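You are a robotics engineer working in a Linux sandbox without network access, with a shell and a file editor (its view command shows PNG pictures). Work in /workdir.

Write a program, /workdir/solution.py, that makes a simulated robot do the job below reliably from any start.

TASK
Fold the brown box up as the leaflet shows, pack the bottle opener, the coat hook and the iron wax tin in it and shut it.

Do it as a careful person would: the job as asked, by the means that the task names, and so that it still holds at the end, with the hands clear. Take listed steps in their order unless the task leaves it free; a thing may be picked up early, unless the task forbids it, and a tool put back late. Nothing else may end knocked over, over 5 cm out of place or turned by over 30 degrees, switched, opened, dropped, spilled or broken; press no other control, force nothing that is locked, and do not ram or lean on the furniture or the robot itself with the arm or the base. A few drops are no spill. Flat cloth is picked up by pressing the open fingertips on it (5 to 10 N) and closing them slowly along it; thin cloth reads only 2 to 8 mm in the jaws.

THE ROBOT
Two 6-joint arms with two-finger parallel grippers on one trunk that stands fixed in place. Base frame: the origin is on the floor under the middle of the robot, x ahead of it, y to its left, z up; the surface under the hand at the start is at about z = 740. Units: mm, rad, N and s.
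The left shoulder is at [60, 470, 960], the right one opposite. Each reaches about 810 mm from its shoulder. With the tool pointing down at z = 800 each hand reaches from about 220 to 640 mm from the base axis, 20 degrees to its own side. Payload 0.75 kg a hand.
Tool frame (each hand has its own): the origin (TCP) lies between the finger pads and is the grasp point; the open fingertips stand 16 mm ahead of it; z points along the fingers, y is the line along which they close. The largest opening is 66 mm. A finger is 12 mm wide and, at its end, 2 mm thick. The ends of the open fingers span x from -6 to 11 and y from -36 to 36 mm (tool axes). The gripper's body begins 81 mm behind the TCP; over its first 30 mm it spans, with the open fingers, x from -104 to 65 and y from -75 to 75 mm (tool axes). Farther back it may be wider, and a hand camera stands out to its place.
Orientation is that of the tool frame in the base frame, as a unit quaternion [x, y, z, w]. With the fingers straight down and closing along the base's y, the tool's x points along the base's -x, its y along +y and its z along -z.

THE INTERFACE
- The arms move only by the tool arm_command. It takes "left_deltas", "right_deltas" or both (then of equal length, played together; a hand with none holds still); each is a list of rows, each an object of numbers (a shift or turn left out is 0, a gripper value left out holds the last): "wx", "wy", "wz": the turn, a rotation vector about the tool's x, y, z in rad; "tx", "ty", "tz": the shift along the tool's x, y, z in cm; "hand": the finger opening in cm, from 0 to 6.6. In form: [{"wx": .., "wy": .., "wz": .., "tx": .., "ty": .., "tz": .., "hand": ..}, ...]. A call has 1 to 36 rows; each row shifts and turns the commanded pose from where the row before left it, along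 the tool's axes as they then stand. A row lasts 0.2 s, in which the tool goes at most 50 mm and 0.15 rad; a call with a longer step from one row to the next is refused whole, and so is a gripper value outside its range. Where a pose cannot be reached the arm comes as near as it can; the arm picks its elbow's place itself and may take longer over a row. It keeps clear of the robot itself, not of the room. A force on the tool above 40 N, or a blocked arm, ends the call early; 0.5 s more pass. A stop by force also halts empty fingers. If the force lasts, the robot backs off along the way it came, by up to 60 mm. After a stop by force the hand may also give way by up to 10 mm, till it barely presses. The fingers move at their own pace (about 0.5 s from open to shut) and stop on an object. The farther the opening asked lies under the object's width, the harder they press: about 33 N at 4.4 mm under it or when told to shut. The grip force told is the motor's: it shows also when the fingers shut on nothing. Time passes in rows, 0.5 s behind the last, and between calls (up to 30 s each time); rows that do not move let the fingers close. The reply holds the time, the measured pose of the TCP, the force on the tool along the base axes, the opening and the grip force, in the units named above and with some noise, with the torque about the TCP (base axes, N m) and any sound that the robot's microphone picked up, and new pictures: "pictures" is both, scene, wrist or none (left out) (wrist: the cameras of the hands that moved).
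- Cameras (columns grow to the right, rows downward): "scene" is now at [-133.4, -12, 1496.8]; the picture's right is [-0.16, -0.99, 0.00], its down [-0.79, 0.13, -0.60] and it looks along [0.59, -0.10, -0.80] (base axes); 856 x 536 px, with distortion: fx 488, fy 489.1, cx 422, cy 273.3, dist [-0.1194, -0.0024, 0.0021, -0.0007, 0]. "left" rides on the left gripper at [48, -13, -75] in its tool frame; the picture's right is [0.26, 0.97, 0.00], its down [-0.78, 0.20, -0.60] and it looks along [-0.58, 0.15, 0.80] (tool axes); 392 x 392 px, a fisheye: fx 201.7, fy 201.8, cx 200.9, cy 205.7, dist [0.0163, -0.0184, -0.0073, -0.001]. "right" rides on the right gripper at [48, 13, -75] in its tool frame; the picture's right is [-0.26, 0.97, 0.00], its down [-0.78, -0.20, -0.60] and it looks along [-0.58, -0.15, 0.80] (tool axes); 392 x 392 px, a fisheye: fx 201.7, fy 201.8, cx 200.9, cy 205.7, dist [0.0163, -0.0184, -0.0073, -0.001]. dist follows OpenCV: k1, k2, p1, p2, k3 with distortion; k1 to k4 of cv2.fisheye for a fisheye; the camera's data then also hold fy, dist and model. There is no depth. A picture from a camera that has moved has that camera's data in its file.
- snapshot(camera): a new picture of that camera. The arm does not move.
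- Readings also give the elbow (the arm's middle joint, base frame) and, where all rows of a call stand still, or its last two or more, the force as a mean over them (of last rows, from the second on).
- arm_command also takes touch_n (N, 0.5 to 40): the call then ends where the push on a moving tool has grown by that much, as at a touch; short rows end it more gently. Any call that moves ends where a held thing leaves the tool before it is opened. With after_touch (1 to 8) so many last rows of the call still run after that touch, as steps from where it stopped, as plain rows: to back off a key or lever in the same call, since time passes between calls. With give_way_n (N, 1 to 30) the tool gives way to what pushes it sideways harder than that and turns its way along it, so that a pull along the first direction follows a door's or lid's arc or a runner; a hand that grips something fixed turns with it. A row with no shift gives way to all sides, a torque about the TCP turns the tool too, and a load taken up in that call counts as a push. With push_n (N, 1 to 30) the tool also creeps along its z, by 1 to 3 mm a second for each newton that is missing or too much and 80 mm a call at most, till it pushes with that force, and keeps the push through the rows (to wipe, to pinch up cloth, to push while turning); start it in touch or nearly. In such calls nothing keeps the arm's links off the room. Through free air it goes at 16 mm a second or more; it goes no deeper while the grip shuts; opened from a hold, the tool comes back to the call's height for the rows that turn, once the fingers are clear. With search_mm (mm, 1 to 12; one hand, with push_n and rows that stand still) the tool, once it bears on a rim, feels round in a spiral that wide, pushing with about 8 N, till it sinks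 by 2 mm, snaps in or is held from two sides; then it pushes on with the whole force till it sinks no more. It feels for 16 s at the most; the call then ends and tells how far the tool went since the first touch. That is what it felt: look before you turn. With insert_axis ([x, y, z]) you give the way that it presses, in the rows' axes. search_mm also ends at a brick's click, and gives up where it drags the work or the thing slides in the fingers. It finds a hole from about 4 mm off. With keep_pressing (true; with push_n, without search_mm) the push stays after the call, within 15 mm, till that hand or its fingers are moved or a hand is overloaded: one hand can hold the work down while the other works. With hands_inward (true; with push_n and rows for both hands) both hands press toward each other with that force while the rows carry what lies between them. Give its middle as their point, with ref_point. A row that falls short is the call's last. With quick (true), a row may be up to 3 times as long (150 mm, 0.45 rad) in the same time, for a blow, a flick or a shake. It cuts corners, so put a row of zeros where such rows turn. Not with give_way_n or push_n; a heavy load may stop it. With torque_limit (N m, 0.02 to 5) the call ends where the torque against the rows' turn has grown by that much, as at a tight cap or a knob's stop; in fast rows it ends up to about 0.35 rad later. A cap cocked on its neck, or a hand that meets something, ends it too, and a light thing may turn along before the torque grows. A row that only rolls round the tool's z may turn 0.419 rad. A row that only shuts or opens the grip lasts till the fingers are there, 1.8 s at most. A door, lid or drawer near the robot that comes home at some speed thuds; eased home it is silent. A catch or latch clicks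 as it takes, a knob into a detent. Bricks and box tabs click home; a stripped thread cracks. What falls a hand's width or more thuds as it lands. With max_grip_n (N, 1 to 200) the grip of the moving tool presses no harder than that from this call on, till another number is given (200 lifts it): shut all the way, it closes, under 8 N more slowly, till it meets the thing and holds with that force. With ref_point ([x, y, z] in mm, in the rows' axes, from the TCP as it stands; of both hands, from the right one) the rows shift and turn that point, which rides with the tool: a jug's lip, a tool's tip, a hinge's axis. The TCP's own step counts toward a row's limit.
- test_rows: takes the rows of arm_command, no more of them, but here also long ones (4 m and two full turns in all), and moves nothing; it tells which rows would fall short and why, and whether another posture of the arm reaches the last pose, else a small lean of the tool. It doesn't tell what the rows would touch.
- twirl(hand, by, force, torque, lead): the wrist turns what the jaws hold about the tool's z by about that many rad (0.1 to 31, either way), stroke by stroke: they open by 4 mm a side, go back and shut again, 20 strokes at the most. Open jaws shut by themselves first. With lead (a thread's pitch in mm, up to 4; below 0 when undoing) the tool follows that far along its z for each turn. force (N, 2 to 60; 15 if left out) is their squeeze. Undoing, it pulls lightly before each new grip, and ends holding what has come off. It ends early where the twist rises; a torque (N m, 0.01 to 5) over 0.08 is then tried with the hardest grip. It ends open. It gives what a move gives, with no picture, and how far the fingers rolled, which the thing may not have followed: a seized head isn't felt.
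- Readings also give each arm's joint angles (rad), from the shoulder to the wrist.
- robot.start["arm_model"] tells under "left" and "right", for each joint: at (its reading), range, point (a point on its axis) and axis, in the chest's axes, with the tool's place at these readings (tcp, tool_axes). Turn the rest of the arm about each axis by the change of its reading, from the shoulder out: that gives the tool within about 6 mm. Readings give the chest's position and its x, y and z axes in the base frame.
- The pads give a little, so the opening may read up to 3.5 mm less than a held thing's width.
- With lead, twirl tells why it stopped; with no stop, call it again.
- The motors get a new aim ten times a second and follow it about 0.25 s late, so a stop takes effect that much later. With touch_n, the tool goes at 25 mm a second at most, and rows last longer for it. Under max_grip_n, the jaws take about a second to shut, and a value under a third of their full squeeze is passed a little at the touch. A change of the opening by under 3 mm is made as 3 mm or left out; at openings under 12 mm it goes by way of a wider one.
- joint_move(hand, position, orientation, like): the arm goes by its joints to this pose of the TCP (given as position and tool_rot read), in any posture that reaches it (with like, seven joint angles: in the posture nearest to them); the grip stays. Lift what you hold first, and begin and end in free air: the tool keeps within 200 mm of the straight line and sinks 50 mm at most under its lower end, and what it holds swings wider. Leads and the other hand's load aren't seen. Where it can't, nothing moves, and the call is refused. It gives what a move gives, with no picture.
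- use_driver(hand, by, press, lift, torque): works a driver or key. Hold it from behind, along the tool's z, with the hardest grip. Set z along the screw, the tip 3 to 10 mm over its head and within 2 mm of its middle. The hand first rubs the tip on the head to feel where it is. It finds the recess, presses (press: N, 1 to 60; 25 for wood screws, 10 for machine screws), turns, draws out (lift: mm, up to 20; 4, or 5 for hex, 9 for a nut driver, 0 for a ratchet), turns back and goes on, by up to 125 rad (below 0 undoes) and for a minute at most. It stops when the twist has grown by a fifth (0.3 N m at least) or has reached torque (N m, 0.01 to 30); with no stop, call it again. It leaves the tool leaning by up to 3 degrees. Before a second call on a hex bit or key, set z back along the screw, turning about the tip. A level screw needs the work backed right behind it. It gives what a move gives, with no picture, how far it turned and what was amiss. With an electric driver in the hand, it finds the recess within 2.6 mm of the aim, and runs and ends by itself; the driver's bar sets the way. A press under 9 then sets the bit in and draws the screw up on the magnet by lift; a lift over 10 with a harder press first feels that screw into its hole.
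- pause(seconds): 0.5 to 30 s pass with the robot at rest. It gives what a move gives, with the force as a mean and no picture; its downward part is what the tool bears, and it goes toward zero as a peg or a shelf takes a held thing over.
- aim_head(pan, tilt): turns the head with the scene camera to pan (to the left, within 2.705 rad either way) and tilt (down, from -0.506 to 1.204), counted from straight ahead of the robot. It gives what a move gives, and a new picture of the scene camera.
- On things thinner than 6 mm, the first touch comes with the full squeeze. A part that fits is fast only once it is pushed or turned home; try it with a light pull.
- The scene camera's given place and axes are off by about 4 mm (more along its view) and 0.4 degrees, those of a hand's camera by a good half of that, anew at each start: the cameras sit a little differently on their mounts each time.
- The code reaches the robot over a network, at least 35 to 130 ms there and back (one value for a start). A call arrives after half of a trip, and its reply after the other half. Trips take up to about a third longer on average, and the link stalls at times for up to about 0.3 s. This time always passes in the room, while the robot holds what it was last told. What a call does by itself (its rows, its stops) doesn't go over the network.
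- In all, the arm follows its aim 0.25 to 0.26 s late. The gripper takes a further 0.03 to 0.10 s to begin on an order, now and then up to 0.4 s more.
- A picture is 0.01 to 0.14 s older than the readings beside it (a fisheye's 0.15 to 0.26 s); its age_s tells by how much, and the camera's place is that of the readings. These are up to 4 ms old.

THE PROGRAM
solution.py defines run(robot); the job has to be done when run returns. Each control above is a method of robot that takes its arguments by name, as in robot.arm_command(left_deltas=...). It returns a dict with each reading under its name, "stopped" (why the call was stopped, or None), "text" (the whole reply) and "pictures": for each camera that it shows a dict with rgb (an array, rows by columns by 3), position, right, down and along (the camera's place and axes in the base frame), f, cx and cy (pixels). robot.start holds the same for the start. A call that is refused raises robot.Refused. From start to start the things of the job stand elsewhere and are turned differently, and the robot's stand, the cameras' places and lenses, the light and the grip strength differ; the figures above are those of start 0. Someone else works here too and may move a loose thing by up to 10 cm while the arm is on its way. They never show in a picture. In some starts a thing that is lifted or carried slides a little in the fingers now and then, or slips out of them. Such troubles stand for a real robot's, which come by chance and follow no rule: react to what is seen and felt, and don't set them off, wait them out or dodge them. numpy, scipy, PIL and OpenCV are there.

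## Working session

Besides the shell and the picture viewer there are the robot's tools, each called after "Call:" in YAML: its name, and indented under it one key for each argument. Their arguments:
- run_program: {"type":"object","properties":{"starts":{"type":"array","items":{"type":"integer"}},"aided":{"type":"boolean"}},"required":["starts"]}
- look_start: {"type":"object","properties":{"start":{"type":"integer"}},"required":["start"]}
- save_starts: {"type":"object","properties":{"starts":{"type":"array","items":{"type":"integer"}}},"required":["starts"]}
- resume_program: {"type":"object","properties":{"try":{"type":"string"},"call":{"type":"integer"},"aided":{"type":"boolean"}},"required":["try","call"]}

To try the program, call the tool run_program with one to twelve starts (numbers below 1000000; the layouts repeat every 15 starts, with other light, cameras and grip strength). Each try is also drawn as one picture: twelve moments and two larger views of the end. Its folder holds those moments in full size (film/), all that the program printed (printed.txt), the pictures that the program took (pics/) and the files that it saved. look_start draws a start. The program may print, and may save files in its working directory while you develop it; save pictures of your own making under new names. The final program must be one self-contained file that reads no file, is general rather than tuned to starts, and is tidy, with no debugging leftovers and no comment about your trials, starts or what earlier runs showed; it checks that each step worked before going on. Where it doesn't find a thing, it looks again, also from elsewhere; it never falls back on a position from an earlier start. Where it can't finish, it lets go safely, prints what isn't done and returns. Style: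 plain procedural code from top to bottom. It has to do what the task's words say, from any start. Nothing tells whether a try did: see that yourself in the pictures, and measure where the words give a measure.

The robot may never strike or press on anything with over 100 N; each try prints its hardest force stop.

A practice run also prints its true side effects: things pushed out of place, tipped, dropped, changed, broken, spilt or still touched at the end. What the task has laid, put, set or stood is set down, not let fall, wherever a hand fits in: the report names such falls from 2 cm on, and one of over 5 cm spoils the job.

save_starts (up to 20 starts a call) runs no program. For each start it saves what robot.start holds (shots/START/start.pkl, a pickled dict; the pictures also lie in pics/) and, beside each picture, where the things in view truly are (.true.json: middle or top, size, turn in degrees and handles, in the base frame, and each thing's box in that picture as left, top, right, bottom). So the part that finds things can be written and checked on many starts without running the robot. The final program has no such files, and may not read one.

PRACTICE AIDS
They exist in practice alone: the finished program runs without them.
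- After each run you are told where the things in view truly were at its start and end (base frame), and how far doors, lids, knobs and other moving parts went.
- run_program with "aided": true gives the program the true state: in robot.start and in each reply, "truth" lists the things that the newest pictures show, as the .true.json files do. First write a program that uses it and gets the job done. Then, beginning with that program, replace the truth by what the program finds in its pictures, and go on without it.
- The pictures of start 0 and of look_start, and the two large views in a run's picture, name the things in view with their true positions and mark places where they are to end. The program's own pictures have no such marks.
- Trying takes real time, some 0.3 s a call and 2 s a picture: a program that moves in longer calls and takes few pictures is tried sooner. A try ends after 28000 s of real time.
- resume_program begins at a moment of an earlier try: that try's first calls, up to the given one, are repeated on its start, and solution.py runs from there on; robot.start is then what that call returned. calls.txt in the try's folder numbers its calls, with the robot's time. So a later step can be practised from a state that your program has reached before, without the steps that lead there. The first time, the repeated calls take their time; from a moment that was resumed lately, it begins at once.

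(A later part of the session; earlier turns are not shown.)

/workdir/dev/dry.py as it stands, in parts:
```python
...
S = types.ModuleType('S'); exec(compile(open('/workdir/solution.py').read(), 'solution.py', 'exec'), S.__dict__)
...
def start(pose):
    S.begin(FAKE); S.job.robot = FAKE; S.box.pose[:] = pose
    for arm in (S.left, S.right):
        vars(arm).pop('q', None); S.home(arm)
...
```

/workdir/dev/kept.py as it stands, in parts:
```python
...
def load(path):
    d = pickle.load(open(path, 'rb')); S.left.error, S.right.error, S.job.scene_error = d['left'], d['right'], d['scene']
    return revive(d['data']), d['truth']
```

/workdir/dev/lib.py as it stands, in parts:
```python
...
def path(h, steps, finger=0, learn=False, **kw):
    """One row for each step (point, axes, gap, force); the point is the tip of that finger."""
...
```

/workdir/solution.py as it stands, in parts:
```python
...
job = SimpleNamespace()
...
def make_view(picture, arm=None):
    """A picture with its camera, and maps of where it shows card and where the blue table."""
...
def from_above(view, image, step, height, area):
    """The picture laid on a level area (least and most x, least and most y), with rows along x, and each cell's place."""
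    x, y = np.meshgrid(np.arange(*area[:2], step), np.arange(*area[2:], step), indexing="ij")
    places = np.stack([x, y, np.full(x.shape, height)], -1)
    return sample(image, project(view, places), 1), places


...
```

```bash
cd /workdir; cat src/h_pack.py; cat dev/sum.py dev/curls.py dev/sec.sh
```

```text
# ---------------------------------------------------------------- packing

def arc(a, b, radius, begin, end):
    return [(a + radius * np.cos(t), b + radius * np.sin(t)) for t in np.radians(np.linspace(begin, end, 13))]


# Seen from above, each thing is a few strokes (points, width). It is gripped at a point across a width, and has
# its place (u, v, turn) in the box.
THINGS = {
    "bottle opener": SimpleNamespace(strokes=[([(-51, 0), (14, 0)], 16), (arc(38.5, 0, 15.5, 0, 360), 9)],
                                     grip=(3, 0), width=13, place=(-46, 4, 90)),
    "coat hook": SimpleNamespace(strokes=[([(51, 21), *arc(-33, 2, 19, 90, 270), (-19, -17), (-19, -22)], 9)],
                                 grip=(-4, 21), width=5, place=(31, 4, -90)),
    "iron wax tin": SimpleNamespace(strokes=[([(0, 0), (0, 0)], 52)], grip=(0, 0), width=48, place=(3, -18, 90)),
}
BESIDE_BOX, PACKING_PLACE = (170, 780, -460, 120), (345, 40)


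def thing_shape(name, turn, step, size, wider=0):
    shape = np.zeros((2 * size + 1, 2 * size + 1), np.uint8)
    for points, width in THINGS[name].strokes:
        cells = np.array(points, float) @ about_z(turn)[:2, :2].T / step + size
        cv2.polylines(shape, [np.round(16 * cells[:, ::-1]).astype(np.int32, order="C")], False, 255,
                      int((width + wider) / step), cv2.LINE_AA, 4)
    return shape.astype(np.float32) / 255


def clear_of_fingers(view):
    """The part of a hand's picture that its open fingers and the lens's rim leave free."""
    clear = (view.bright > 5).astype(np.uint8)
    if view.arm:
        place, axes = true_pose(view.arm, view.q)
        for finger in (-1, 1):
            corners = [(2 + x * (7 + 0.33 * depth), finger * y, 18 - depth)
                       for depth in (0, 30, 60, 85) for x in (-1, 1) for y in (31 + 0.1 * depth, 38 + 0.45 * depth)]
            cv2.fillConvexPoly(clear, cv2.convexHull(project(view, place + np.array(corners) @ axes.T).astype(np.int32)), 0)
    return clear


def find_things(view, names, area, on_card=False):
    """Lay the things' shapes on what differs in colour from the table or the card: for each, how well it fits and its pose."""
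    step, size = 1.5, 48
    clear = clear_of_fingers(view) & (on_card or silhouette(view) == 0)
    (tone, places), (bright, _), (clear, _) = (from_above(view, image, step, TABLE + 9, area) for image in (view.tone, view.bright, clear))
    clear = clear > 0.9
    if on_card:
        tone *= (bright + 10) / np.maximum(bright + 6 - np.percentile(bright[clear], 1), 6)
        likeness = cv2.dilate((0.72 - tone / np.median(tone[clear])) / 0.25, np.ones((3, 3)))
    else:
        tone += 0.07 * np.clip(2 - 2 * bright / np.percentile(bright[clear], 70), 0, 1)
        likeness = (tone - np.percentile(tone[clear], 30) - 0.035) / 0.05
    likeness = np.where(clear, np.clip(likeness, 0, 1), 0.3).astype(np.float32)
    likeness = cv2.copyMakeBorder(likeness, size, size, size, size, cv2.BORDER_REPLICATE)
    found = {}
    for name in sorted(names, key=lambda name: -THINGS[name].width):
        def match(turn):
            shape = thing_shape(name, turn, step, size)
            margin = thing_shape(name, turn, step, size, 24) - thing_shape(name, turn, step, size, 8)
            score = cv2.matchTemplate(likeness, shape / shape.sum() - margin / margin.sum(), cv2.TM_CCORR)
            return score.max(), turn, np.unravel_index(score.argmax(), score.shape)

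        turn = max(map(match, range(0, 360, 8)))[1]
        score, turn, (row, column) = max(map(match, np.arange(turn - 6, turn + 7, 1.5)))
        found[name] = score, vec(*places[row, column][:2], turn)
        if score > 0.65:
            likeness[row:row + 2 * size + 1, column:column + 2 * size + 1] *= 1 - thing_shape(name, turn, step, size, 10)
    DEV.like = likeness
    return found


def off_box(place):
    """How far a place lies outside the box's walls."""
    return np.max(np.abs(about_z(box.pose[2])[:2, :2].T @ (place[:2] - box.pose[:2])) - (HALF_LENGTH, HALF_WIDTH))


def on_thing(name, pose, height=3):
    """The place at which a thing with this pose is gripped."""
    return vec(*pose[:2], TABLE + height + CARD * (off_box(pose) < 0)) + about_z(pose[2]) @ vec(*THINGS[name].grip, 0)


def pose_in_box(name):
    u, v, turn = THINGS[name].place
    return vec(*on_box(u, v, 0)[:2], box.pose[2] + turn)


def can_grip(at, axes):
    """Whether the right hand reaches this place and the air above it, with its body off the robot's stand."""
    body = at + np.array([(-115, 0, -111), (70, 0, -86), (0, 75, -92), (0, -75, -92)]) @ axes.T
    return (np.all((body[:, 0] > 185) | (body[:, 2] > 860)) and
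            all(joints_for(right, at + vec(3, 3, height) - axes @ fingertip(0, 0), axes) is not None for height in (0, 80)))


def grip_turns(name, pose):
    """The turns of the hand at which it can take the thing, the least first."""
    turns = range(0, 360, 45) if name == "iron wax tin" else (pose[2], pose[2] + 180)
    return sorted(turns, key=lambda turn: abs((turn + 225) % 360 - 180))


def any_grip(name, pose):
    """The hand's axes for taking a thing where it lies, leaning toward the shoulder as little as will do."""
    at = on_thing(name, pose)
    back = (shoulder(right) - at)[:2] / np.linalg.norm((shoulder(right) - at)[:2])
    for lean in range(0, 50, 3):
        for turn in grip_turns(name, pose):
            if can_grip(at, leaning(turn, *(lean * back))):
                return leaning(turn, *(lean * back))
    raise Trouble(f"the {name} lies out of reach")


def way_into_box(name, pose):
    """The hand's axes and place for taking the thing, and for setting it down in the box, or None."""
    goal = pose_in_box(name)
    for lean in range(0, 22, 3):
        for end in (box_axes(-90, 0, -lean), box_axes(90, 0, -lean)):
            for begin_turn in range(0, 360, 30) if name == "iron wax tin" else [pose[2]]:
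                way = on_thing(name, pose), about_z(begin_turn - goal[2]) @ end, on_thing(name, goal), end
                if can_grip(*way[:2]) and can_grip(*way[2:]):
                    return way
    return None


def way_nearer(name, pose, others):
    """The same for setting it down on a free spot of the table that is easy to reach."""
    axes = any_grip(name, pose)
    spots = [vec(x, y, pose[2]) for x in range(330, 460, 30) for y in range(-380, -170, 30)]
    spots = [spot for spot in spots if can_grip(on_thing(name, spot), axes)]
    if not spots:
        raise Trouble(f"there is no spot to which the {name} can be moved")
    spot = max(spots, key=lambda spot: min([170] + [np.linalg.norm(spot[:2] - other[:2]) for other in others]) - abs(spot[1] + 240) / 20)
    return on_thing(name, pose), axes, on_thing(name, spot), axes


def seek(name, names):
    """Find a thing on the table, from the head or else from the hand, and make sure of it from right above."""
    for lookout in (None, (330, -190, 180), (480, -230, 0), (330, -330, 150), (400, -120, -70)):
        if lookout:
            view = look_from(right, vec(*lookout[:2], TABLE + 200), leaning(lookout[2]))
        else:
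            park(right)
            view = locate()[0]
        found = find_things(view, names, BESIDE_BOX)
        dev("found", *(f"{n[:4]} {s:.2f} {p}" for n, (s, p) in found.items()))
        score, pose = found[name]
        for _ in range(3):
            if score < 0.55:
                break
            way, before = way_into_box(name, pose), pose
            view = look_from(right, on_thing(name, pose, 80), way[1] if way else any_grip(name, pose))
            score, pose = find_things(view, [name], around(pose, 150))[name]
            dev("close", f"{score:.2f}", pose)
            keep("close", view)
            if score > 0.62 and np.linalg.norm(pose[:2] - before[:2]) < 25:
                return pose, [other for key, (fits, other) in found.items() if key != name and fits > 0.55]
    raise Trouble(f"the {name} is not to be seen")


def carry_thing(arm, name, begin, begin_axes, end, end_axes):
    """Take a thing and set it down; gives whether it was still in the fingers then."""
    width = THINGS[name].width
    gap = min(width + 24, OPEN)

    def holds():
        return width - 5 < read_gap(arm) < width + 5 and read_gap(arm) > 1.2

    begin = begin + vec(0, 0, tip_drop(begin_axes) + gap / 2 * abs(begin_axes[2, 1]))
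    end = end + vec(0, 0, tip_drop(end_axes) + gap / 2 * abs(end_axes[2, 1]))
    swing(arm, begin + vec(0, 0, 70), begin_axes, gap)
    move(arm, dict(at=begin + vec(0, 0, 26)), pace=20)
    learn_trim(arm)
    move(arm, dict(at=begin), pace=7)
    if read_tip(arm, 0)[2] < begin[2] + 6:
        move(arm, dict(gap=0.0), pace=OPEN, max_grip_n=30)
        wait(1)
        dev("gripped", read_gap(arm))
    for at, axes in ((begin + vec(0, 0, 72), begin_axes), (end + vec(0, 0, 68), end_axes)):
        if holds():
            swing(arm, at, axes)
    if holds():
        move(arm, dict(at=end + vec(0, 0, 8)), pace=12)
        move(arm, dict(at=end, push=press(3)), pace=3)
        dev("set", read_gap(arm), read_tip(arm, 0) - end)
    done = holds()
    move(arm, dict(gap=min(read_gap(arm) + 14, OPEN)), pace=OPEN)
    wait(0.5)
    rise(arm, 75)
    return done


def pack(name):
    """Put one of the things that still lie on the table into the box, and see that it lies in its place there."""
    pose, regrips = None, 0
    for _ in range(8):
        if pose is None:
            pose, others = seek(name, job.unpacked)
        crowded = 0 < off_box(on_thing(name, pose)) < 48
        place_box(*(PACKING_PLACE + vec(0, 70) * crowded), 18)
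        park(left)
        way = None if crowded else way_into_box(name, pose)
        set_down, pose = carry_thing(right, name, *(way or way_nearer(name, pose, others))), None
        if way:
            view = look_from(right, way[2] + vec(0, 0, 80), way[3])
            score, found = find_things(view, [name] + [other for other in THINGS if other not in job.unpacked], around(box.pose, 85), True)[name]
            dev("inside", f"{score:.2f}", found, pose_in_box(name))
            keep("packed", view)
            miss = (found - pose_in_box(name) + 180) % 360 - 180
            astray = score > 0.66 and (np.linalg.norm(miss[:2]) > 12 or abs(miss[2]) > 15 and name != "iron wax tin")
            if (set_down and not astray) or (score > 0.66 and regrips > 1):
                return
            if score > 0.66:
                pose, regrips = found, regrips + 1
    raise Trouble(f"the {name} is not packed")


def pack_things():
    while job.unpacked:
        locate()
        pack(job.unpacked[0])
        job.unpacked.pop(0)
    park(right)

import sys,re,collections
for d in sys.argv[1:]:
    L=open(d+'/log.txt').read().split('\n'); c=collections.Counter(l.split(' inset')[0][5:] for l in L if l.startswith('CURL'))
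    print('==',d[5:],' '.join(f'{k}:{v}' for k,v in c.items()),'| marks',' '.join(l.split()[1]+'@'+l.split()[2][5:] for l in L if l.startswith('MARK') and int(l.split()[1])>2))
    step=0
    for l in L:
        if l.startswith('MARK'):
            step=int(l.split()[1])
            if step in (9,11): print('  ',re.sub(r'(=-?\d+)\.\d',r'\1',l)[:190])
        if ' where ' in l: print('  ',l[:150])
        if l.startswith('Trouble'): print('  ',l[11:120])
import sys,re
for d in sys.argv[2:]:
    print('==',d)
    cur=None; n=0
    def out():
        global n
        if cur and n<int(sys.argv[1].split('@')[1] if '@' in sys.argv[1] else 99): print(cur); n+=1
    for l in open(d+'/log.txt'):
        l=l.rstrip()
        if l.startswith('CURL'):
            out()
            cur=l[5:].replace('inset ','i').replace('stage ','s').replace('fold ','f').replace('lean ','l')+':' if re.search(sys.argv[1].split('@')[0],l) else None; done=False
        elif cur and done: 
            if ' seen ' in l and done==1: cur+=' => '+' '.join(re.findall(r'(?:inner|top|near|far|nw|fw|flap|front|wing)[=:]\S+',l)); done=2
        elif cur and l.startswith('   tips'):
            w=l.split(); cur=re.sub(r' \(.*?\)','',cur)+' (%.1f %.1f%s)'%(float(w[1]),float(w[2]),' @'+w[3] if len(w)>3 else '')
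        elif cur and re.match(r' \d+l ',l):
            m=re.match(r' \d+l \[.*?\] e\[(.*?)\] F(\S+) g(\S+) ?(.*)',l)
            rest=re.sub(r'box=\S+','',m[4]); rest=' '.join(x.split('.')[0] for x in re.findall(r'(?:inner|top|near|far|nw|fw|flap|front)=\S+',rest)).replace('inner=','i').replace('top=','t').replace('front=','f')
            if rest or float(m[3].split('/')[0])<63: cur+=' |%s %s'%(m[3],rest)
        elif cur and ' seen ' in l:
            cur+=' => '+' '.join(re.findall(r'(?:inner|top|near|far|nw|fw|flap|front|wing)[=:]\S+',l)); done=2
    out()
# sec.sh run from-regex to-regex : compact part of a log
awk -v a="$2" -v b="$3" '$0~a{on=1} on{print} on&&$0~b&&!($0~a){exit}' runs/$1/log.txt | sed -E 's/box=[^ ]+ ?//; s/(=-?[0-9]+)\.[0-9]/\1/g; s/inner=/i/; s/top=/t/; s/front=/f/' | cut -c1-${4:-150}
```

```bash
cd /workdir; python3 dev/sum.py runs/070_start*
```

```text
== 070_start0 near:2 far:3 top:2 | marks 3@82 4@209 5@264 6@333
   locking the front wall: the front wall's tabs are not home
   #378 where ['lock_front:937'] 
   locking the front wall: the right arm was stopped on its way
   #404 where ['lock_front:925', 'roll_front:872', 'move:279', 'send:233'] 
   locking the front wall: the right arm was stopped on its way
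   #425 where ['lock_front:925', 'roll_front:860', 'move:279', 'send:233'] 
   locking the front wall: the right arm was stopped on its way
   #446 where ['lock_front:925', 'roll_front:860', 'move:279', 'send:233'] 
   locking the front wall: the right arm was stopped on its way
   #483 where ['lock_front:925', 'roll_front:871', 'move:279', 'send:233'] 
   locking the front wall: the right arm was stopped on its way
   #504 where ['lock_front:925', 'roll_front:860', 'move:279', 'send:233'] 
== 070_start10 near:3 far:4 top:3 flap:8 near wing:4 far wing:3 | marks 3@82 4@236 5@291 6@386 7@433 8@715 9@745 10@825 11@865
   folding the flap and wings: the left arm was stopped on its way
   #617 where ['crease_lid:944', 'fold_over:798', 'curl:769', 'roll_hand:746', 'move:279', 'send:233'] 
   MARK 9 call=745 t=1351 box=361,86,0/-1/0 back=38 front=89 inner=97 nbe=92 nfe=89 nw=92 near=89 flap=48 fbe=92 ffe=89 fw=90 far=88 top=81
   MARK 11 call=865 t=1539 box=341,35,0/-1/0 back=88 front=89 inner=97 nbe=89 nfe=89 nw=92 near=89 lid=94 flap=85 fbe=90 ffe=89 fw=90 far=89 top=82
== 070_start12 near:3 far:3 top:2 flap:23 near wing:3 far wing:4 | marks 3@82 4@222 5@277 6@346 7@388 8@972 9@1002 10@1083 11@1123
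   folding the flap and wings: the flap panel does not stay folded
   #622 where ['crease_lid:943', 'fold_over:799'] box=351,70,1/-6/0
   folding the flap and wings: the left arm was stopped on its way
   #855 where ['crease_lid:944', 'fold_over:798', 'curl:769', 'roll_hand:746', 'move:279', 'send:233'] 
   MARK 9 call=1002 t=1832 box=362,87,0/0/0 back=39 front=89 inner=98 nbe=92 nfe=89 nw=92 near=89 flap=53 fbe=91 ffe=89 fw=95 far=88 top=81
   MARK 11 call=1123 t=2039 box=343,42,0/0/0 back=88 front=89 inner=97 nbe=91 nfe=89 nw=92 near=89 lid=94 flap=85 fbe=93 ffe=89 fw=95 far=89 top=81
== 070_start5 near:3 far:4 top:2 flap:41 near wing:3 far wing:4 | marks 3@82 4@220 5@275 6@343 7@429 8@1346 9@1376 10@1463 11@1503
   locking the front wall: the front wall's tabs are not home
   #395 where ['lock_front:937'] 
   folding the flap and wings: the flap panel does not stay folded
   #654 where ['crease_lid:943', 'fold_over:799'] box=345,65,1/-7/0
   folding the flap and wings: the flap panel does not stay folded
   #886 where ['crease_lid:943', 'fold_over:799'] box=362,68,1/-5/0
   folding the flap and wings: the flap panel does not stay folded
   #1116 where ['crease_lid:943', 'fold_over:799'] box=362,68,1/-4/0
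   folding the flap and wings: the left arm was stopped on its way
   #1212 where ['crease_lid:943', 'fold_over:798', 'curl:769', 'roll_hand:746', 'move:279', 'send:233'] 
   folding the flap and wings: the left arm was stopped on its way
   #1240 where ['crease_lid:944', 'fold_over:798', 'curl:769', 'roll_hand:746', 'move:279', 'send:233'] 
   MARK 9 call=1376 t=2516 box=364,90,0/0/0 back=39 front=89 inner=98 nbe=91 nfe=89 nw=93 near=89 flap=44 fbe=91 ffe=89 fw=97 far=88 top=80
   MARK 11 call=1503 t=2736 box=344,44,0/0/0 back=87 front=89 inner=98 nbe=91 nfe=89 nw=93 near=89 lid=94 flap=85 fbe=92 ffe=89 fw=96 far=89 top=80
== 070_start8 near:3 far:3 top:2 flap:4 near wing:3 far wing:3 | marks 3@82 4@203 5@258 6@327 7@404 8@595 9@625
   folding the sides: the left arm was stopped on its way
   #138 where ['fold_sides:880', 'fold_over:798', 'curl:777', 'roll_hand:746', 'move:279', 'send:233'] 
   locking the front wall: the right arm was stopped on its way
   #358 where ['lock_front:925', 'roll_front:872', 'move:279', 'send:233'] 
   MARK 9 call=625 t=1121 box=363,90,0/0/0 back=40 front=89 inner=97 nbe=92 nfe=89 nw=91 near=88 flap=43 fbe=92 ffe=89 fw=92 far=88 top=81
   packing the things: the coat hook is not to be seen
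   #706 where ['pack_things:1239', 'pack:1216', 'seek:1176'] 
   packing the things: the coat hook is not to be seen
   #738 where ['pack_things:1239', 'pack:1216', 'seek:1176'] 
   packing the things: the coat hook is not to be seen
   #770 where ['pack_things:1239', 'pack:1216', 'seek:1176'] 
   packing the things: the coat hook is not to be seen
   #802 where ['pack_things:1239', 'pack:1216', 'seek:1176'] 
   packing the things: the coat hook is not to be seen
   #834 where ['pack_things:1239', 'pack:1216', 'seek:1176'] 
   packing the things: the coat hook is not to be seen
   #866 where ['pack_things:1239', 'pack:1216', 'seek:1176'] 
```

```bash
cd /workdir; for s in 5 10 12 8; do echo == $s; sh dev/sec.sh 070_start$s 'MARK 6' 'MARK 7' 120 | grep -E '^ [0-9]+r|seen|Trouble' | head -42 | awk '{$1="";print}' | sed -E 's/ e\[/e[/' ; done | cut -c1-110 | head -130
```

```text
== 5
 seen 349 0.013 0.88 [377.5 192.4 -7.6]
 seen 346 0.008 0.77 [366.9 98.7 -0.3] ffe=87
 [-0 -182 140]e[-1 -3 -2] F1 g50.0/0
 [0 -183 62]e[1 1 1] F2 g50.0/0
 [0 -152 54]e[0 1 0] F2 g50.0/0
 [0 -68 57]e[2 0 1] F-2 g53.8/0 f90 i13 nfe=91 ffe=92 t28
 [0 -62 51]e[3 1 2] F4 g50.6/0 i16 nfe=96 ffe=94 t45
 [0 -60 44]e[3 3 4] F4 g46.6/1 ffe=97 t64
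 [-0 -59 35]e[4 4 6] F8 g43.7/0 i30 ffe=96 far=86 t70
 [-0 -60 27]e[3 4 2] F5 g40.5/0 i34 nfe=93 near=88 ffe=93 far=88 t86
 [0 -62 20]e[3 3 5] F6 g33.8/2 f89 i35 nfe=91 near=90 ffe=91 far=90 t97
 [0 -66 15]e[3 3 6] F9 g25.2/4 i52
 [0 -67 15]e[3 3 6] F4 g25.2/4 stopped in row 1 (right hand): the held thing left the tool; the commanded pose
 [0 -67 15]e[3 1 5] F10 g19.9/32 i61 nfe=89 ffe=89 t96
 [0 -69 16]e[3 2 5] F1 g17.0/23 f88 i75 t88
 [0 -71 15]e[3 3 7] F6 g17.6/24 near=89 far=89
 [-0 -70 16]e[2 0 7] F2 g10.7/27 f89 i104 far=88 t70
 [-0 -74 15]e[2 3 7] F7 g9.4/23 f90 i109 nfe=90 near=88 ffe=90 t68
 [0 -74 15]e[2 3 7] F1 g8.4/24 nfe=89 ffe=89 t70
 [0 -74 15]e[2 3 7] F-2 g8.4/24
 [-0 -74 10]e[3 4 12] F20 g8.4/24
 [-0 -74 6]e[3 4 15] F25 g8.4/24 i105 t74
 [-0 -74 6]e[-0 1 -1] F1 g26.2/0 f89 i103 t75
 [-0 -74 86]e[1 2 2] F-2 g26.2/0
 [0 -73 144]e[-2 1 0] F-1 g3.8/0
 [0 -73 66]e[-0 1 -1] F1 g3.8/0
 [0 -73 54]e[-1 -3 -4] F18 g3.8/0 i101 t77
 [-1 -76 54]e[1 -1 -2] F-4 g3.8/0 i100 t79
 [-1 -107 139]e[1 0 1] F-2 g3.8/0
 seen 418 0.014 0.89 [367.1 99.7 -0.2] front:90.5
 in locking the front wall: the front wall's tabs are not home
 seen 402 0.085 0.89 [366. 99.8 -0.5]
 seen 402 0.085 0.89 [366. 99.8 -0.5]
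 [0 -182 139]e[-2 -3 -1] F2 g50.2/0
 [-0 -183 63]e[1 1 2] F2 g50.2/0
 [0 -152 55]e[-0 1 1] F2 g50.2/0
 [0 -68 57]e[-2 4 2] F-4 g54.2/0
 [0 -62 51]e[-2 3 -0] F2 g51.0/0
 [0 -60 44]e[-3 3 -2] F2 g47.0/0
 [0 -59 34]e[-3 3 -3] F1 g44.1/0
 [0 -60 27]e[-5 3 -4] F1 g40.3/0
 [0 -62 20]e[-5 2 -4] F2 g34.2/0
== 10
 seen 350 0.014 0.87 [371.2 179.1 -3.9]
 seen 318 0.012 0.72 [368. 100.6 0.1]
 [-0 -182 140]e[1 0 2] F2 g50.0/0
 [-0 -182 63]e[-1 -0 0] F3 g50.0/0
 [0 -152 55]e[1 0 0] F2 g50.0/0
 [0 -68 57]e[1 -2 -0] F-3 g53.8/0 f90 i8 nfe=90 ffe=92 t32
 [-0 -62 52]e[2 -0 2] F5 g50.6/0 i11 nfe=97 ffe=95 t50
 [0 -60 44]e[3 2 2] F6 g47.5/0 nfe=96 ffe=98 far=86 t72
 [0 -59 35]e[4 3 3] F4 g44.5/1 i14 nfe=93 near=89 ffe=94 far=89 t89
 [0 -60 27]e[4 3 4] F6 g40.5/1 i18 near=90 ffe=92 far=90 t98
 [-0 -62 20]e[3 3 6] F2 g33.6/2 i34 nfe=91 ffe=91 stopped in row 3 (right hand): the held thing left the tool;
 [-0 -62 20]e[3 3 4] F7 g33.4/2 i36 nfe=90 ffe=90
 [0 -67 15]e[3 3 6] F8 g25.6/4 i51 nfe=90 ffe=90
 [0 -66 15]e[3 1 5] F9 g20.4/31 i60 t97
 [-0 -69 16]e[3 2 5] F-2 g18.9/26 f88 i63 t96
 [-0 -70 15]e[3 3 6] F6 g19.5/29
 [0 -69 16]e[3 0 6] F3 g13.4/22 i94 near=89 far=88 t75
 [0 -72 15]e[3 4 7] F7 g13.9/23 f90 i96 near=88 t73
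 [-0 -72 16]e[3 1 6] F0 g9.2/24 i108 t71
 [0 -74 15]e[3 3 6] F6 g8.6/18 i101 t78
 [0 -74 15]e[3 3 6] F10 g8.8/11 i100 t80 heard: click, click
 [0 -74 10]e[3 3 3] F11 g9.0/8
 [0 -74 6]e[1 3 -3] F10 g9.4/9 i98 t81
 [0 -74 6]e[-0 1 -4] F3 g27.1/0 i97
 [0 -74 86]e[-1 1 0] F-2 g27.3/0
 seen 366 0.011 0.87 [368.5 100.6 -0.1] front:92.8
== 12
 seen 333 0.014 0.88 [374.2 193.2 -7.2]
 seen 322 0.007 0.78 [368. 99. -0.1]
 [0 -182 140]e[0 1 1] F2 g49.9/0
 [0 -182 63]e[-1 -0 0] F3 g49.9/0
 [0 -152 54]e[1 0 -0] F2 g49.9/0
 [-0 -68 57]e[1 -1 -2] F-1 g53.4/0 f90 i9 nfe=95 ffe=92 far=83 t33
 [0 -62 52]e[2 -0 1] F4 g50.3/0 i10 nfe=101 near=85 ffe=96 t53
 [0 -60 44]e[3 1 4] F6 g47.2/0 i17 nfe=102 ffe=98 far=84 t64
 [-0 -59 35]e[4 3 8] F9 g44.1/0 i39 nfe=99 ffe=97 far=85 t61
 [-0 -60 27]e[3 2 2] F4 g40.2/1 f89 i50 nfe=92 near=87 ffe=92 far=87 t75
 [-0 -63 21]e[2 2 1] F5 g33.1/2 f88 nfe=90 near=89 ffe=90 far=89 t90
 [-0 -66 15]e[1 2 3] F6 g24.6/2 i58 near=90 far=90 t97
 [-0 -66 15]e[2 1 3] F10 g20.3/31 f89 i67 t93
 [-0 -69 16]e[2 -0 2] F-2 g12.9/26 i98 near=88 far=88 t73
 [0 -73 15]e[2 3 4] F3 g12.5/24 f90 i103 nfe=91 ffe=91 t69
 [0 -73 16]e[2 2 3] F-1 g9.0/33 i111 nfe=89 ffe=89
 [0 -75 15]e[1 3 3] F4 g8.2/33 f89 i104 t76
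 [0 -75 15]e[1 3 3] F5 g9.0/9
 [0 -75 10]e[0 3 0] F9 g9.4/6 i99 t80 heard: click, click
 [0 -75 6]e[-1 3 -3] F11 g9.4/6 i99
 [0 -75 6]e[-1 1 -3] F1 g27.3/0
 [0 -75 86]e[1 0 -1] F-3 g27.3/0
 seen 495 0.013 0.90 [367.9 99. -0.1] front:90.4
== 8
 seen 317 0.004 0.89 [377. 187.8 -6.8]
 seen 265 0.002 0.78 [369.3 99.4 0.4] far=84
 [0 -182 140]e[-1 1 0] F3 g49.7/0
 [-0 -183 62]e[0 -0 0] F3 g49.7/0
 [0 -153 55]e[1 1 0] F2 g49.7/0
 [-0 -68 57]e[1 -2 -1] F-3 g53.2/0 f92 i8 nfe=98 ffe=108 t29
 [0 -63 51]e[1 -1 -0] F5 g53.2/0 f94 i11 nfe=108 ffe=135 far=82 t47
 [-0 -60 44]e[3 2 7] F10 g46.7/0 f94 i13 nfe=119 near=79 far=81 t59
 [0 -59 35]e[5 1 19] F21 g45.1/0 i17 nfe=120 near=80 ffe=130 far=80
 [-0 -60 27]e[6 6 27] F25 g38.1/0 i20 nfe=121 near=80 ffe=125
 [-0 -63 21]e[6 12 34] F25 g32.4/0 f94 i22 nfe=122
 [-0 -67 15]e[6 18 40] F26 g28.1/7 i19 nfe=123 near=82 ffe=125 far=81 t62
 [-0 -67 15]e[6 16 39] F26 g7.0/8 f93 i12 nfe=125 near=83 far=83 t70
 [-0 -76 15]e[6 16 39] F17 g4.6/0 f87 nfe=119 near=84 ffe=116 far=85 t77
 [-0 -76 15]e[6 15 38] F17 g0.0/11 f89 i10 nfe=120 near=85 far=86
 [-0 -76 10]e[6 16 41] F34 g0.0/12 i7 nfe=121 near=91 far=91 t88
 [0 -76 6]e[6 17 47] F5 g0.0/0 f90 i8 nfe=114 near=88 ffe=97 far=88 t81 stopped in row 2 (right hand): the for
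 in locking the front wall: the right arm was stopped on its way
 [0 -76 6]e[2 6 106] F-1 g24.0/0 f54 nfe=86 near=76 ffe=86 far=84 t47
 seen 256 0.072 0.89 [365.7 102.3 0.9]
 seen 256 0.072 0.89 [365.6 102.3 0.9]
 [0 -182 140]e[0 1 1] F2 g50.2/0
 [-0 -182 63]e[2 -1 1] F3 g50.2/0
 [0 -153 54]e[-0 1 1] F3 g50.2/0
 [0 -68 57]e[-1 2 1] F-3 g54.3/0 f81 nfe=89 ffe=87 t52
 [-0 -63 52]e[-1 3 2] F4 g51.6/0 f84 i11 nfe=99 near=78 ffe=95 far=80 t61
 [0 -60 44]e[0 5 5] F4 g47.5/2 f90 i14 nfe=110 near=82 ffe=104 far=84 t66
 [-0 -59 35]e[0 5 10] F10 g45.4/4 i22 near=88 ffe=105 far=87 t73
 [-0 -60 27]e[1 6 14] F14 g43.2/7 i38 nfe=109 near=90 ffe=104 far=88 t66
 [0 -62 21]e[0 3 4] F6 g33.5/2 i39 nfe=92 ffe=91 far=90 t97
 [-0 -67 15]e[0 3 6] F2 g24.6/4 i53 nfe=91 ffe=91 t97 stopped in row 4 (right hand): the held thing left the t
 [-0 -67 15]e[0 3 5] F8 g24.3/3 i54 nfe=90 ffe=90
 [-0 -67 15]e[1 1 5] F11 g21.1/22 i60 t96
 [-0 -69 16]e[0 1 5] F2 g19.2/18 f88 i63 t95
 [0 -70 14]e[1 3 7] F7 g20.0/19
```

```bash
cd /workdir; python3 dev/curls.py 'CURL (near|far) inset' runs/070_start8 runs/070_start10 runs/070_start0 | cut -c1-260
```

```text
== runs/070_start8
near i13 s0 f1 l0: (3.1 0.1 @-2.5) |63.2/8 near=4 |62.6/8 near=10 |42.1/0 near=16 => near:15.4
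near i14 s0 f15 l0: (3.3 0.4 @-2.5) |59.4/8  |58.9/9 near=20 |58.3/9 near=27 |48.1/8 near=78 => near:41.1 near=43.1
near i22 s1 f41 l0: |40.8/2 near=82 |35.4/0 near=105 |21.6/0 near=122 |14.3/7 near=138 |9.5/4 near=139 |33.5/0 near=76 => near:74.2
far i13 s0 f0 l0: (3.0 0.1 @-2.8) |60.8/8  |60.5/9 far=5 |60.2/8 far=10 |40.5/0 far=10 => far:9.9
far i14 s0 f10 l0: (3.1 0.2 @-2.8) |61.0/8  |60.8/9 far=14 |60.2/9 far=21 |49.7/9 near=75 far=67 => far:41.4 far=36.0
far i22 s1 f41 l0: |48.9/4 far=71 |38.3/0 far=101 |25.7/0 far=117 |15.1/0 far=134 |13.2/8 far=138 => far:85.8 far=84.3
== runs/070_start10
near i13 s0 f0 l0: (2.9 0.2 @-3.0) |60.9/9  |60.7/9 near=4 |60.5/8 near=11 |43.5/0 near=2 => near:2.7
near i13 s0 f3 l0: (3.1 0.2 @-2.8) |62.2/9  |61.9/8 near=7 |61.5/8 near=14 |54.6/9 near=61 => near:31.5 near=33.0
near i18 s1 f31 l0: |53.5/5 near=41 |37.0/0 near=84 |33.8/0 near=105 |21.2/0 near=120 |12.6/2 near=138 |12.0/9 near=141 => near:87.2 near=86.3
far i13 s0 f0 l0: (3.2 0.4 @-3.2) |61.1/8  |60.9/8 far=4 |60.5/9 far=11 |42.0/0 far=4 => far:4.4
far i13 s0 f4 l0: (3.2 0.4 @-2.8) |60.5/9  |60.3/8 far=9 |59.8/9 far=15 |49.8/8 far=57 => far:25.3 far=26.7
far i16 s1 f25 l0: |60.9/5  |48.7/4 far=55 |39.1/6 near=85 far=72 |38.9/9 far=73 => far:44.4 far=41.5
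far i22 s1 f44 l0: |41.2/1 far=80 |39.1/0 far=100 |27.9/0 far=114 |18.5/0 far=125 |13.2/9 far=137 |12.4/8 far=139 => far:86.1 far=84.3
== runs/070_start0
near i13 s0 f1 l0: (2.4 -0.5 @-2.9) |60.8/9  |60.5/9 near=4 |60.2/9 near=11 |54.0/9 near=57 => near:29.8 near=30.0
near i18 s1 f30 l0: |56.6/7  |45.4/4 near=69 |33.6/0 near=101 |21.6/0 near=116 |11.5/0 near=134 |10.1/10 near=139 => near:85.3 near=83.8
far i13 s0 f0 l0: (2.2 -0.6 @-2.9) |63.3/9 far=4 |63.0/9 far=11 |42.6/0 far=9 => far:8.7
far i14 s0 f9 l0: (2.2 -0.6 @-3.1) |61.6/9  |61.3/7 far=14 |60.5/8 far=21 |50.4/8 far=68 => far:40.9 near=83.0 far=36.7
far i22 s1 f41 l0: |61.6/6  |40.9/2 far=80 |38.6/0 far=100 |27.4/0 far=114 |17.1/0 far=127 |12.9/8 far=137 |11.8/9 far=140 => far:86.1 far=84.0
```

```bash
cd /workdir; python3 dev/curls.py 'CURL (near|far) wing' runs/070_start8 runs/070_start10 | cut -c1-220;  python3 dev/curls.py 'CURL flap@5' runs/070_start8 runs/070_start10 | cut -c1-220; sh dev/sec.sh 070_start0 'MARK 6' 'Trouble' 120 | grep -E '^ [0-9]+r|seen|Trouble' | awk '{$1="";print}' | cut -c1-110
```

```text
== runs/070_start8
near wing i13 s0 f-1 l0: (2.8 0.0 @-2.5) |54.3/8  |54.3/9 nw=4 |53.7/9 nw=12 |30.5/0 nw=23 => wing:17.2
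near wing i22 s0 f17 l0: (2.9 -0.1 @-2.5) |57.8/9  |57.0/9 nw=29 |55.4/9 nw=38 |40.0/0 nw=95 => wing:41.8 nw=54.1
near wing i22 s1 f42 l0: |42.1/4  |37.5/0 nw=83 |35.1/0 nw=102 |22.1/0 nw=120 |9.5/0 nw=154 => wing:92.2 nw=91.6
far wing i13 s0 f0 l0: (2.8 0.0 @-2.7) |52.9/9  |52.4/8 fw=5 |52.1/8 fw=12 |31.6/0 fw=9 => wing:11.5
far wing i22 s0 f12 l0: (2.5 -0.3 @-2.8) |61.6/9  |61.0/8 fw=15 |60.2/8 fw=23 |45.4/7 fw=79 => wing:44.5 fw=44.3
far wing i22 s1 f45 l0: |41.6/3 fw=77 |37.8/0 fw=98 |26.7/0 fw=115 |16.2/0 fw=134 |9.2/6 fw=154 => wing:94.6 fw=92.3
== runs/070_start10
near wing i13 s0 f1 l0: (2.8 -0.1 @-2.5) |55.4/8  |55.2/8 nw=5 |54.8/8 nw=12 |34.0/0 nw=3 => wing:3.9
near wing i13 s0 f4 l0: (2.8 -0.2 @-2.7) |54.2/9  |53.8/10 nw=9 |53.3/8 nw=16 |48.1/3 nw=50 |65.9/0 nw=23 => wing:19.4
near wing i22 s0 f19 l0: (2.9 0.1 @-2.8) |56.1/8  |55.0/9 nw=29 |53.5/9 nw=38 |40.1/0 nw=94 => wing:51.3 nw=53.1
near wing i22 s1 f51 l0: |40.3/4 nw=59 |37.8/0 nw=85 |36.3/0 nw=101 |24.1/0 nw=119 |12.4/0 nw=147 |8.6/19 nw=156 => wing:94.1 nw=93.1
far wing i13 s0 f0 l0: (3.2 0.5 @-3.0) |52.7/9  |52.5/8 fw=5 |52.1/9 fw=12 |33.6/0 fw=8 => wing:9.8
far wing i22 s0 f10 l0: (3.3 0.3 @-2.9) |58.4/9  |58.0/9 fw=14 |57.3/9 fw=21 |45.1/4 fw=74 => wing:27.9 fw=41.1
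far wing i22 s1 f28 l0: |40.9/2 fw=74 |38.4/0 fw=94 |27.7/0 fw=111 |18.1/0 fw=126 |9.0/2 fw=152 => wing:92.9 fw=90.9
== runs/070_start8
flap i13 s0 f-2 l0: (2.2 -0.8 @-3.1) |54.5/9  |54.3/8 flap=4 |53.7/8 flap=12 |32.9/0 flap=0 => flap:1.3
flap i13 s0 f1 l0: (2.5 -0.6 @-3.1) |54.5/8  |54.3/9 flap=4 |54.0/8 flap=11 |33.5/0 flap=0 => flap:2.2
flap i13 s0 f2 l0: (2.4 -0.5 @-3.0) |54.5/8  |54.3/8 flap=5 |53.7/8 flap=12 |29.4/0 flap=5 => flap:8.0
flap i22 s0 f8 l0: (2.4 -0.2 @-3.0) |62.4/9  |62.1/9 flap=10 |61.3/8 flap=19 |48.9/7 flap=77 => flap:40.6 flap=42.8
== runs/070_start10
flap i13 s0 f1 l0: (2.8 -0.1 @-3.1) |54.2/9  |54.0/8 flap=4 |53.5/8 flap=12 |30.7/0 flap=0 => flap:2.5
flap i13 s0 f2 l0: (2.3 -0.2 @-3.0) |54.4/9  |54.2/8 flap=4 |53.5/8 flap=12 |31.5/0 flap=0 => flap:3.0
flap i13 s0 f3 l0: (2.9 0.1 @-2.9) |53.5/8  |53.3/8 flap=4 |52.9/8 flap=11 |33.0/0 flap=0 => flap:2.9
flap i13 s0 f3 l0: (2.8 0.1 @-2.9) |54.8/8  |54.6/8 flap=4 |54.2/8 flap=12 |31.5/0 flap=0 => flap:4.2
flap i13 s0 f4 l0: (2.7 -0.1 @-3.0) |55.0/8  |54.8/8 flap=4 |54.4/9 flap=12 |33.4/0 flap=0 => flap:2.7
 seen 338 0.016 0.84 [376. 193.9 -6. ]
 seen 294 0.009 0.73 [366.1 100.9 -0.2]
 [-0 -182 140] e[-0 -1 -0] F2 g50.1/0
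 [0 -182 62] e[0 -1 -0] F2 g50.1/0
 [-0 -153 54] e[1 -0 2] F3 g50.1/0
 [-0 -68 57] e[0 -2 1] F-3 g53.8/0 f90 i7 nfe=92 ffe=92 t30
 [-0 -62 52] e[1 -1 3] F4 g50.4/0 f91 i11 nfe=105 ffe=104 far=83 t47
 [-0 -60 44] e[2 0 6] F7 g47.3/0 i13 t65
 [0 -59 34] e[3 3 13] F12 g43.4/0 i33 t57
 [-0 -60 27] e[4 6 19] F17 g39.2/0 i50 nfe=102 ffe=102 far=84 t50
 [-0 -63 21] e[4 7 22] F19 g36.4/8 f91 i70 nfe=99 near=85 ffe=99 t40
 [0 -66 15] e[-0 4 3] F3 g26.6/1 f88 i86 nfe=89 near=87 ffe=89 far=87 t68
 [0 -66 15] e[0 -3 2] F10 g8.1/33 f90 i111 near=88 far=88
 [0 -75 15] e[-0 5 3] F-4 g8.1/34 i112 t67
 [0 -75 15] e[-1 4 3] F-7 g8.7/9
 [-0 -75 10] e[-0 4 7] F14 g9.0/9
 [0 -75 6] e[-2 4 -1] F10 g9.2/6 i111 t68
 [0 -75 6] e[-2 2 -1] F1 g27.2/1 f89 i107 t63
 [-0 -75 86] e[-1 1 2] F-2 g26.9/0 f52 i66 nfe=87 near=84 ffe=87 far=84 t38
 [-0 -73 144] e[-0 -0 2] F-1 g3.9/0
 [-0 -73 66] e[0 -0 1] F2 g3.9/0
 [0 -73 54] e[1 -9 -6] F17 g3.9/0 f37 i78 near=90 far=90 t47
 [1 -83 52] e[-0 1 1] F-2 g3.9/0 f39 i76 near=84 far=84 t43
 [1 -114 136] e[1 0 0] F-2 g3.9/0 f41 i66 t38
 seen 319 0.010 0.84 [368.2 99.8 -0.1] front:42.1
 in locking the front wall: the front wall's tabs are not home
```

```bash
cd /workdir; sed -n 1,30p dev/dry.py | cut -c1-200; ls shots/0 shots/0/pics; cat > /tmp/tab.py <<'E'
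import sys,pickle,glob,json; sys.path.insert(0,'/workdir')
import numpy as np, cv2
import solution as S
S.job.scene_error=np.zeros(6)
tiles=[]
for k in range(15):
    st=pickle.load(open(f'shots/{k}/start.pkl','rb'))
    v=S.make_view(st['pictures']['scene'])
    im=np.stack([S.from_above(v,v.rgb[...,c],3,740,(150,760,-560,160))[0] for c in range(3)],-1)[::-1,::-1].astype(np.uint8).copy()
    f=lambda x,y:(int((160-y)/3),int((760-x)/3))
    cv2.rectangle(im,f(450,-170),f(330,-310),(255,255,0),1)
    cv2.putText(im,str(k),(3,15),0,0.5,(255,0,0),2)
    tiles.append(im)
m=np.vstack([np.hstack(tiles[i*5:i*5+5]) for i in range(3)])
cv2.imwrite('/tmp/tab.png',m[...,::-1])
E
python3 /tmp/tab.py
```

```text
"""Dry run of solution.py: kinematics and clearances only.  python3 dev/dry.py [-v]"""
import sys, runpy, pickle, numpy as np
from scipy.spatial import cKDTree
from scipy.spatial.transform import Rotation
import types
S = types.ModuleType('S'); exec(compile(open('/workdir/solution.py').read(), 'solution.py', 'exec'), S.__dict__)
def brick(x, y, z, step=8):
    g = [np.linspace(a, b, max(2, int((b - a) / step) + 1)) for a, b in (x, y, z)]
    P = np.stack(np.meshgrid(*g, indexing='ij'), -1).reshape(-1, 3)
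    return P[np.any((P == P.min(0)) | (P == P.max(0)), 1)]
def hand_points(arm, gap):
    parts = {}
    for f in (-1, 1):
        pts = []
        for z in np.linspace(16, -76, 24):
            d = 16 - z; w = min(5.5 + d * 0.33, 28); c = 2.5 * max(0, 1 - d / 68)
            for x in np.linspace(c - w, c + w, 2 + int(w / 3)):
                for y in np.linspace(0.114 * d, min(2 + 0.424 * d, 34), 2 + int(d / 20)):
                    pts.append((x, f * (gap / 2 + y), z))
        parts['finger%+d' % f] = np.array(pts)
    parts['rail'] = brick((-22, 22), (-75, 75), (-103, -76))
    parts['d405'] = np.vstack([brick((-115, -55), (-23, 23), (-140, -95)), brick((-60, -20), (-20, 20), (-125, -100))])
    parts['eye'] = brick((48, 70), (-13 * arm.side - 11, -13 * arm.side + 11), (-92, -70))
    parts['wrist'] = brick((-28, 28), (-28, 28), (-215, -103), 14)
    return parts
def world(arm, q, gap):
    p, R = S.true_pose(arm, q)
    out = {k: p + v @ R.T for k, v in hand_points(arm, gap).items()}
    _, _, J, _ = S.chain(q); J = J + S.shoulder(arm)
    ring = brick((-25, 25), (-25, 25), (-25, 25), 25)
shots/0:
pics
start.pkl

shots/0/pics:
000_left.json
000_left.png
000_left.true.json
000_right.json
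000_right.png
000_right.true.json
000_scene.json
000_scene.png
000_scene.true.json
```

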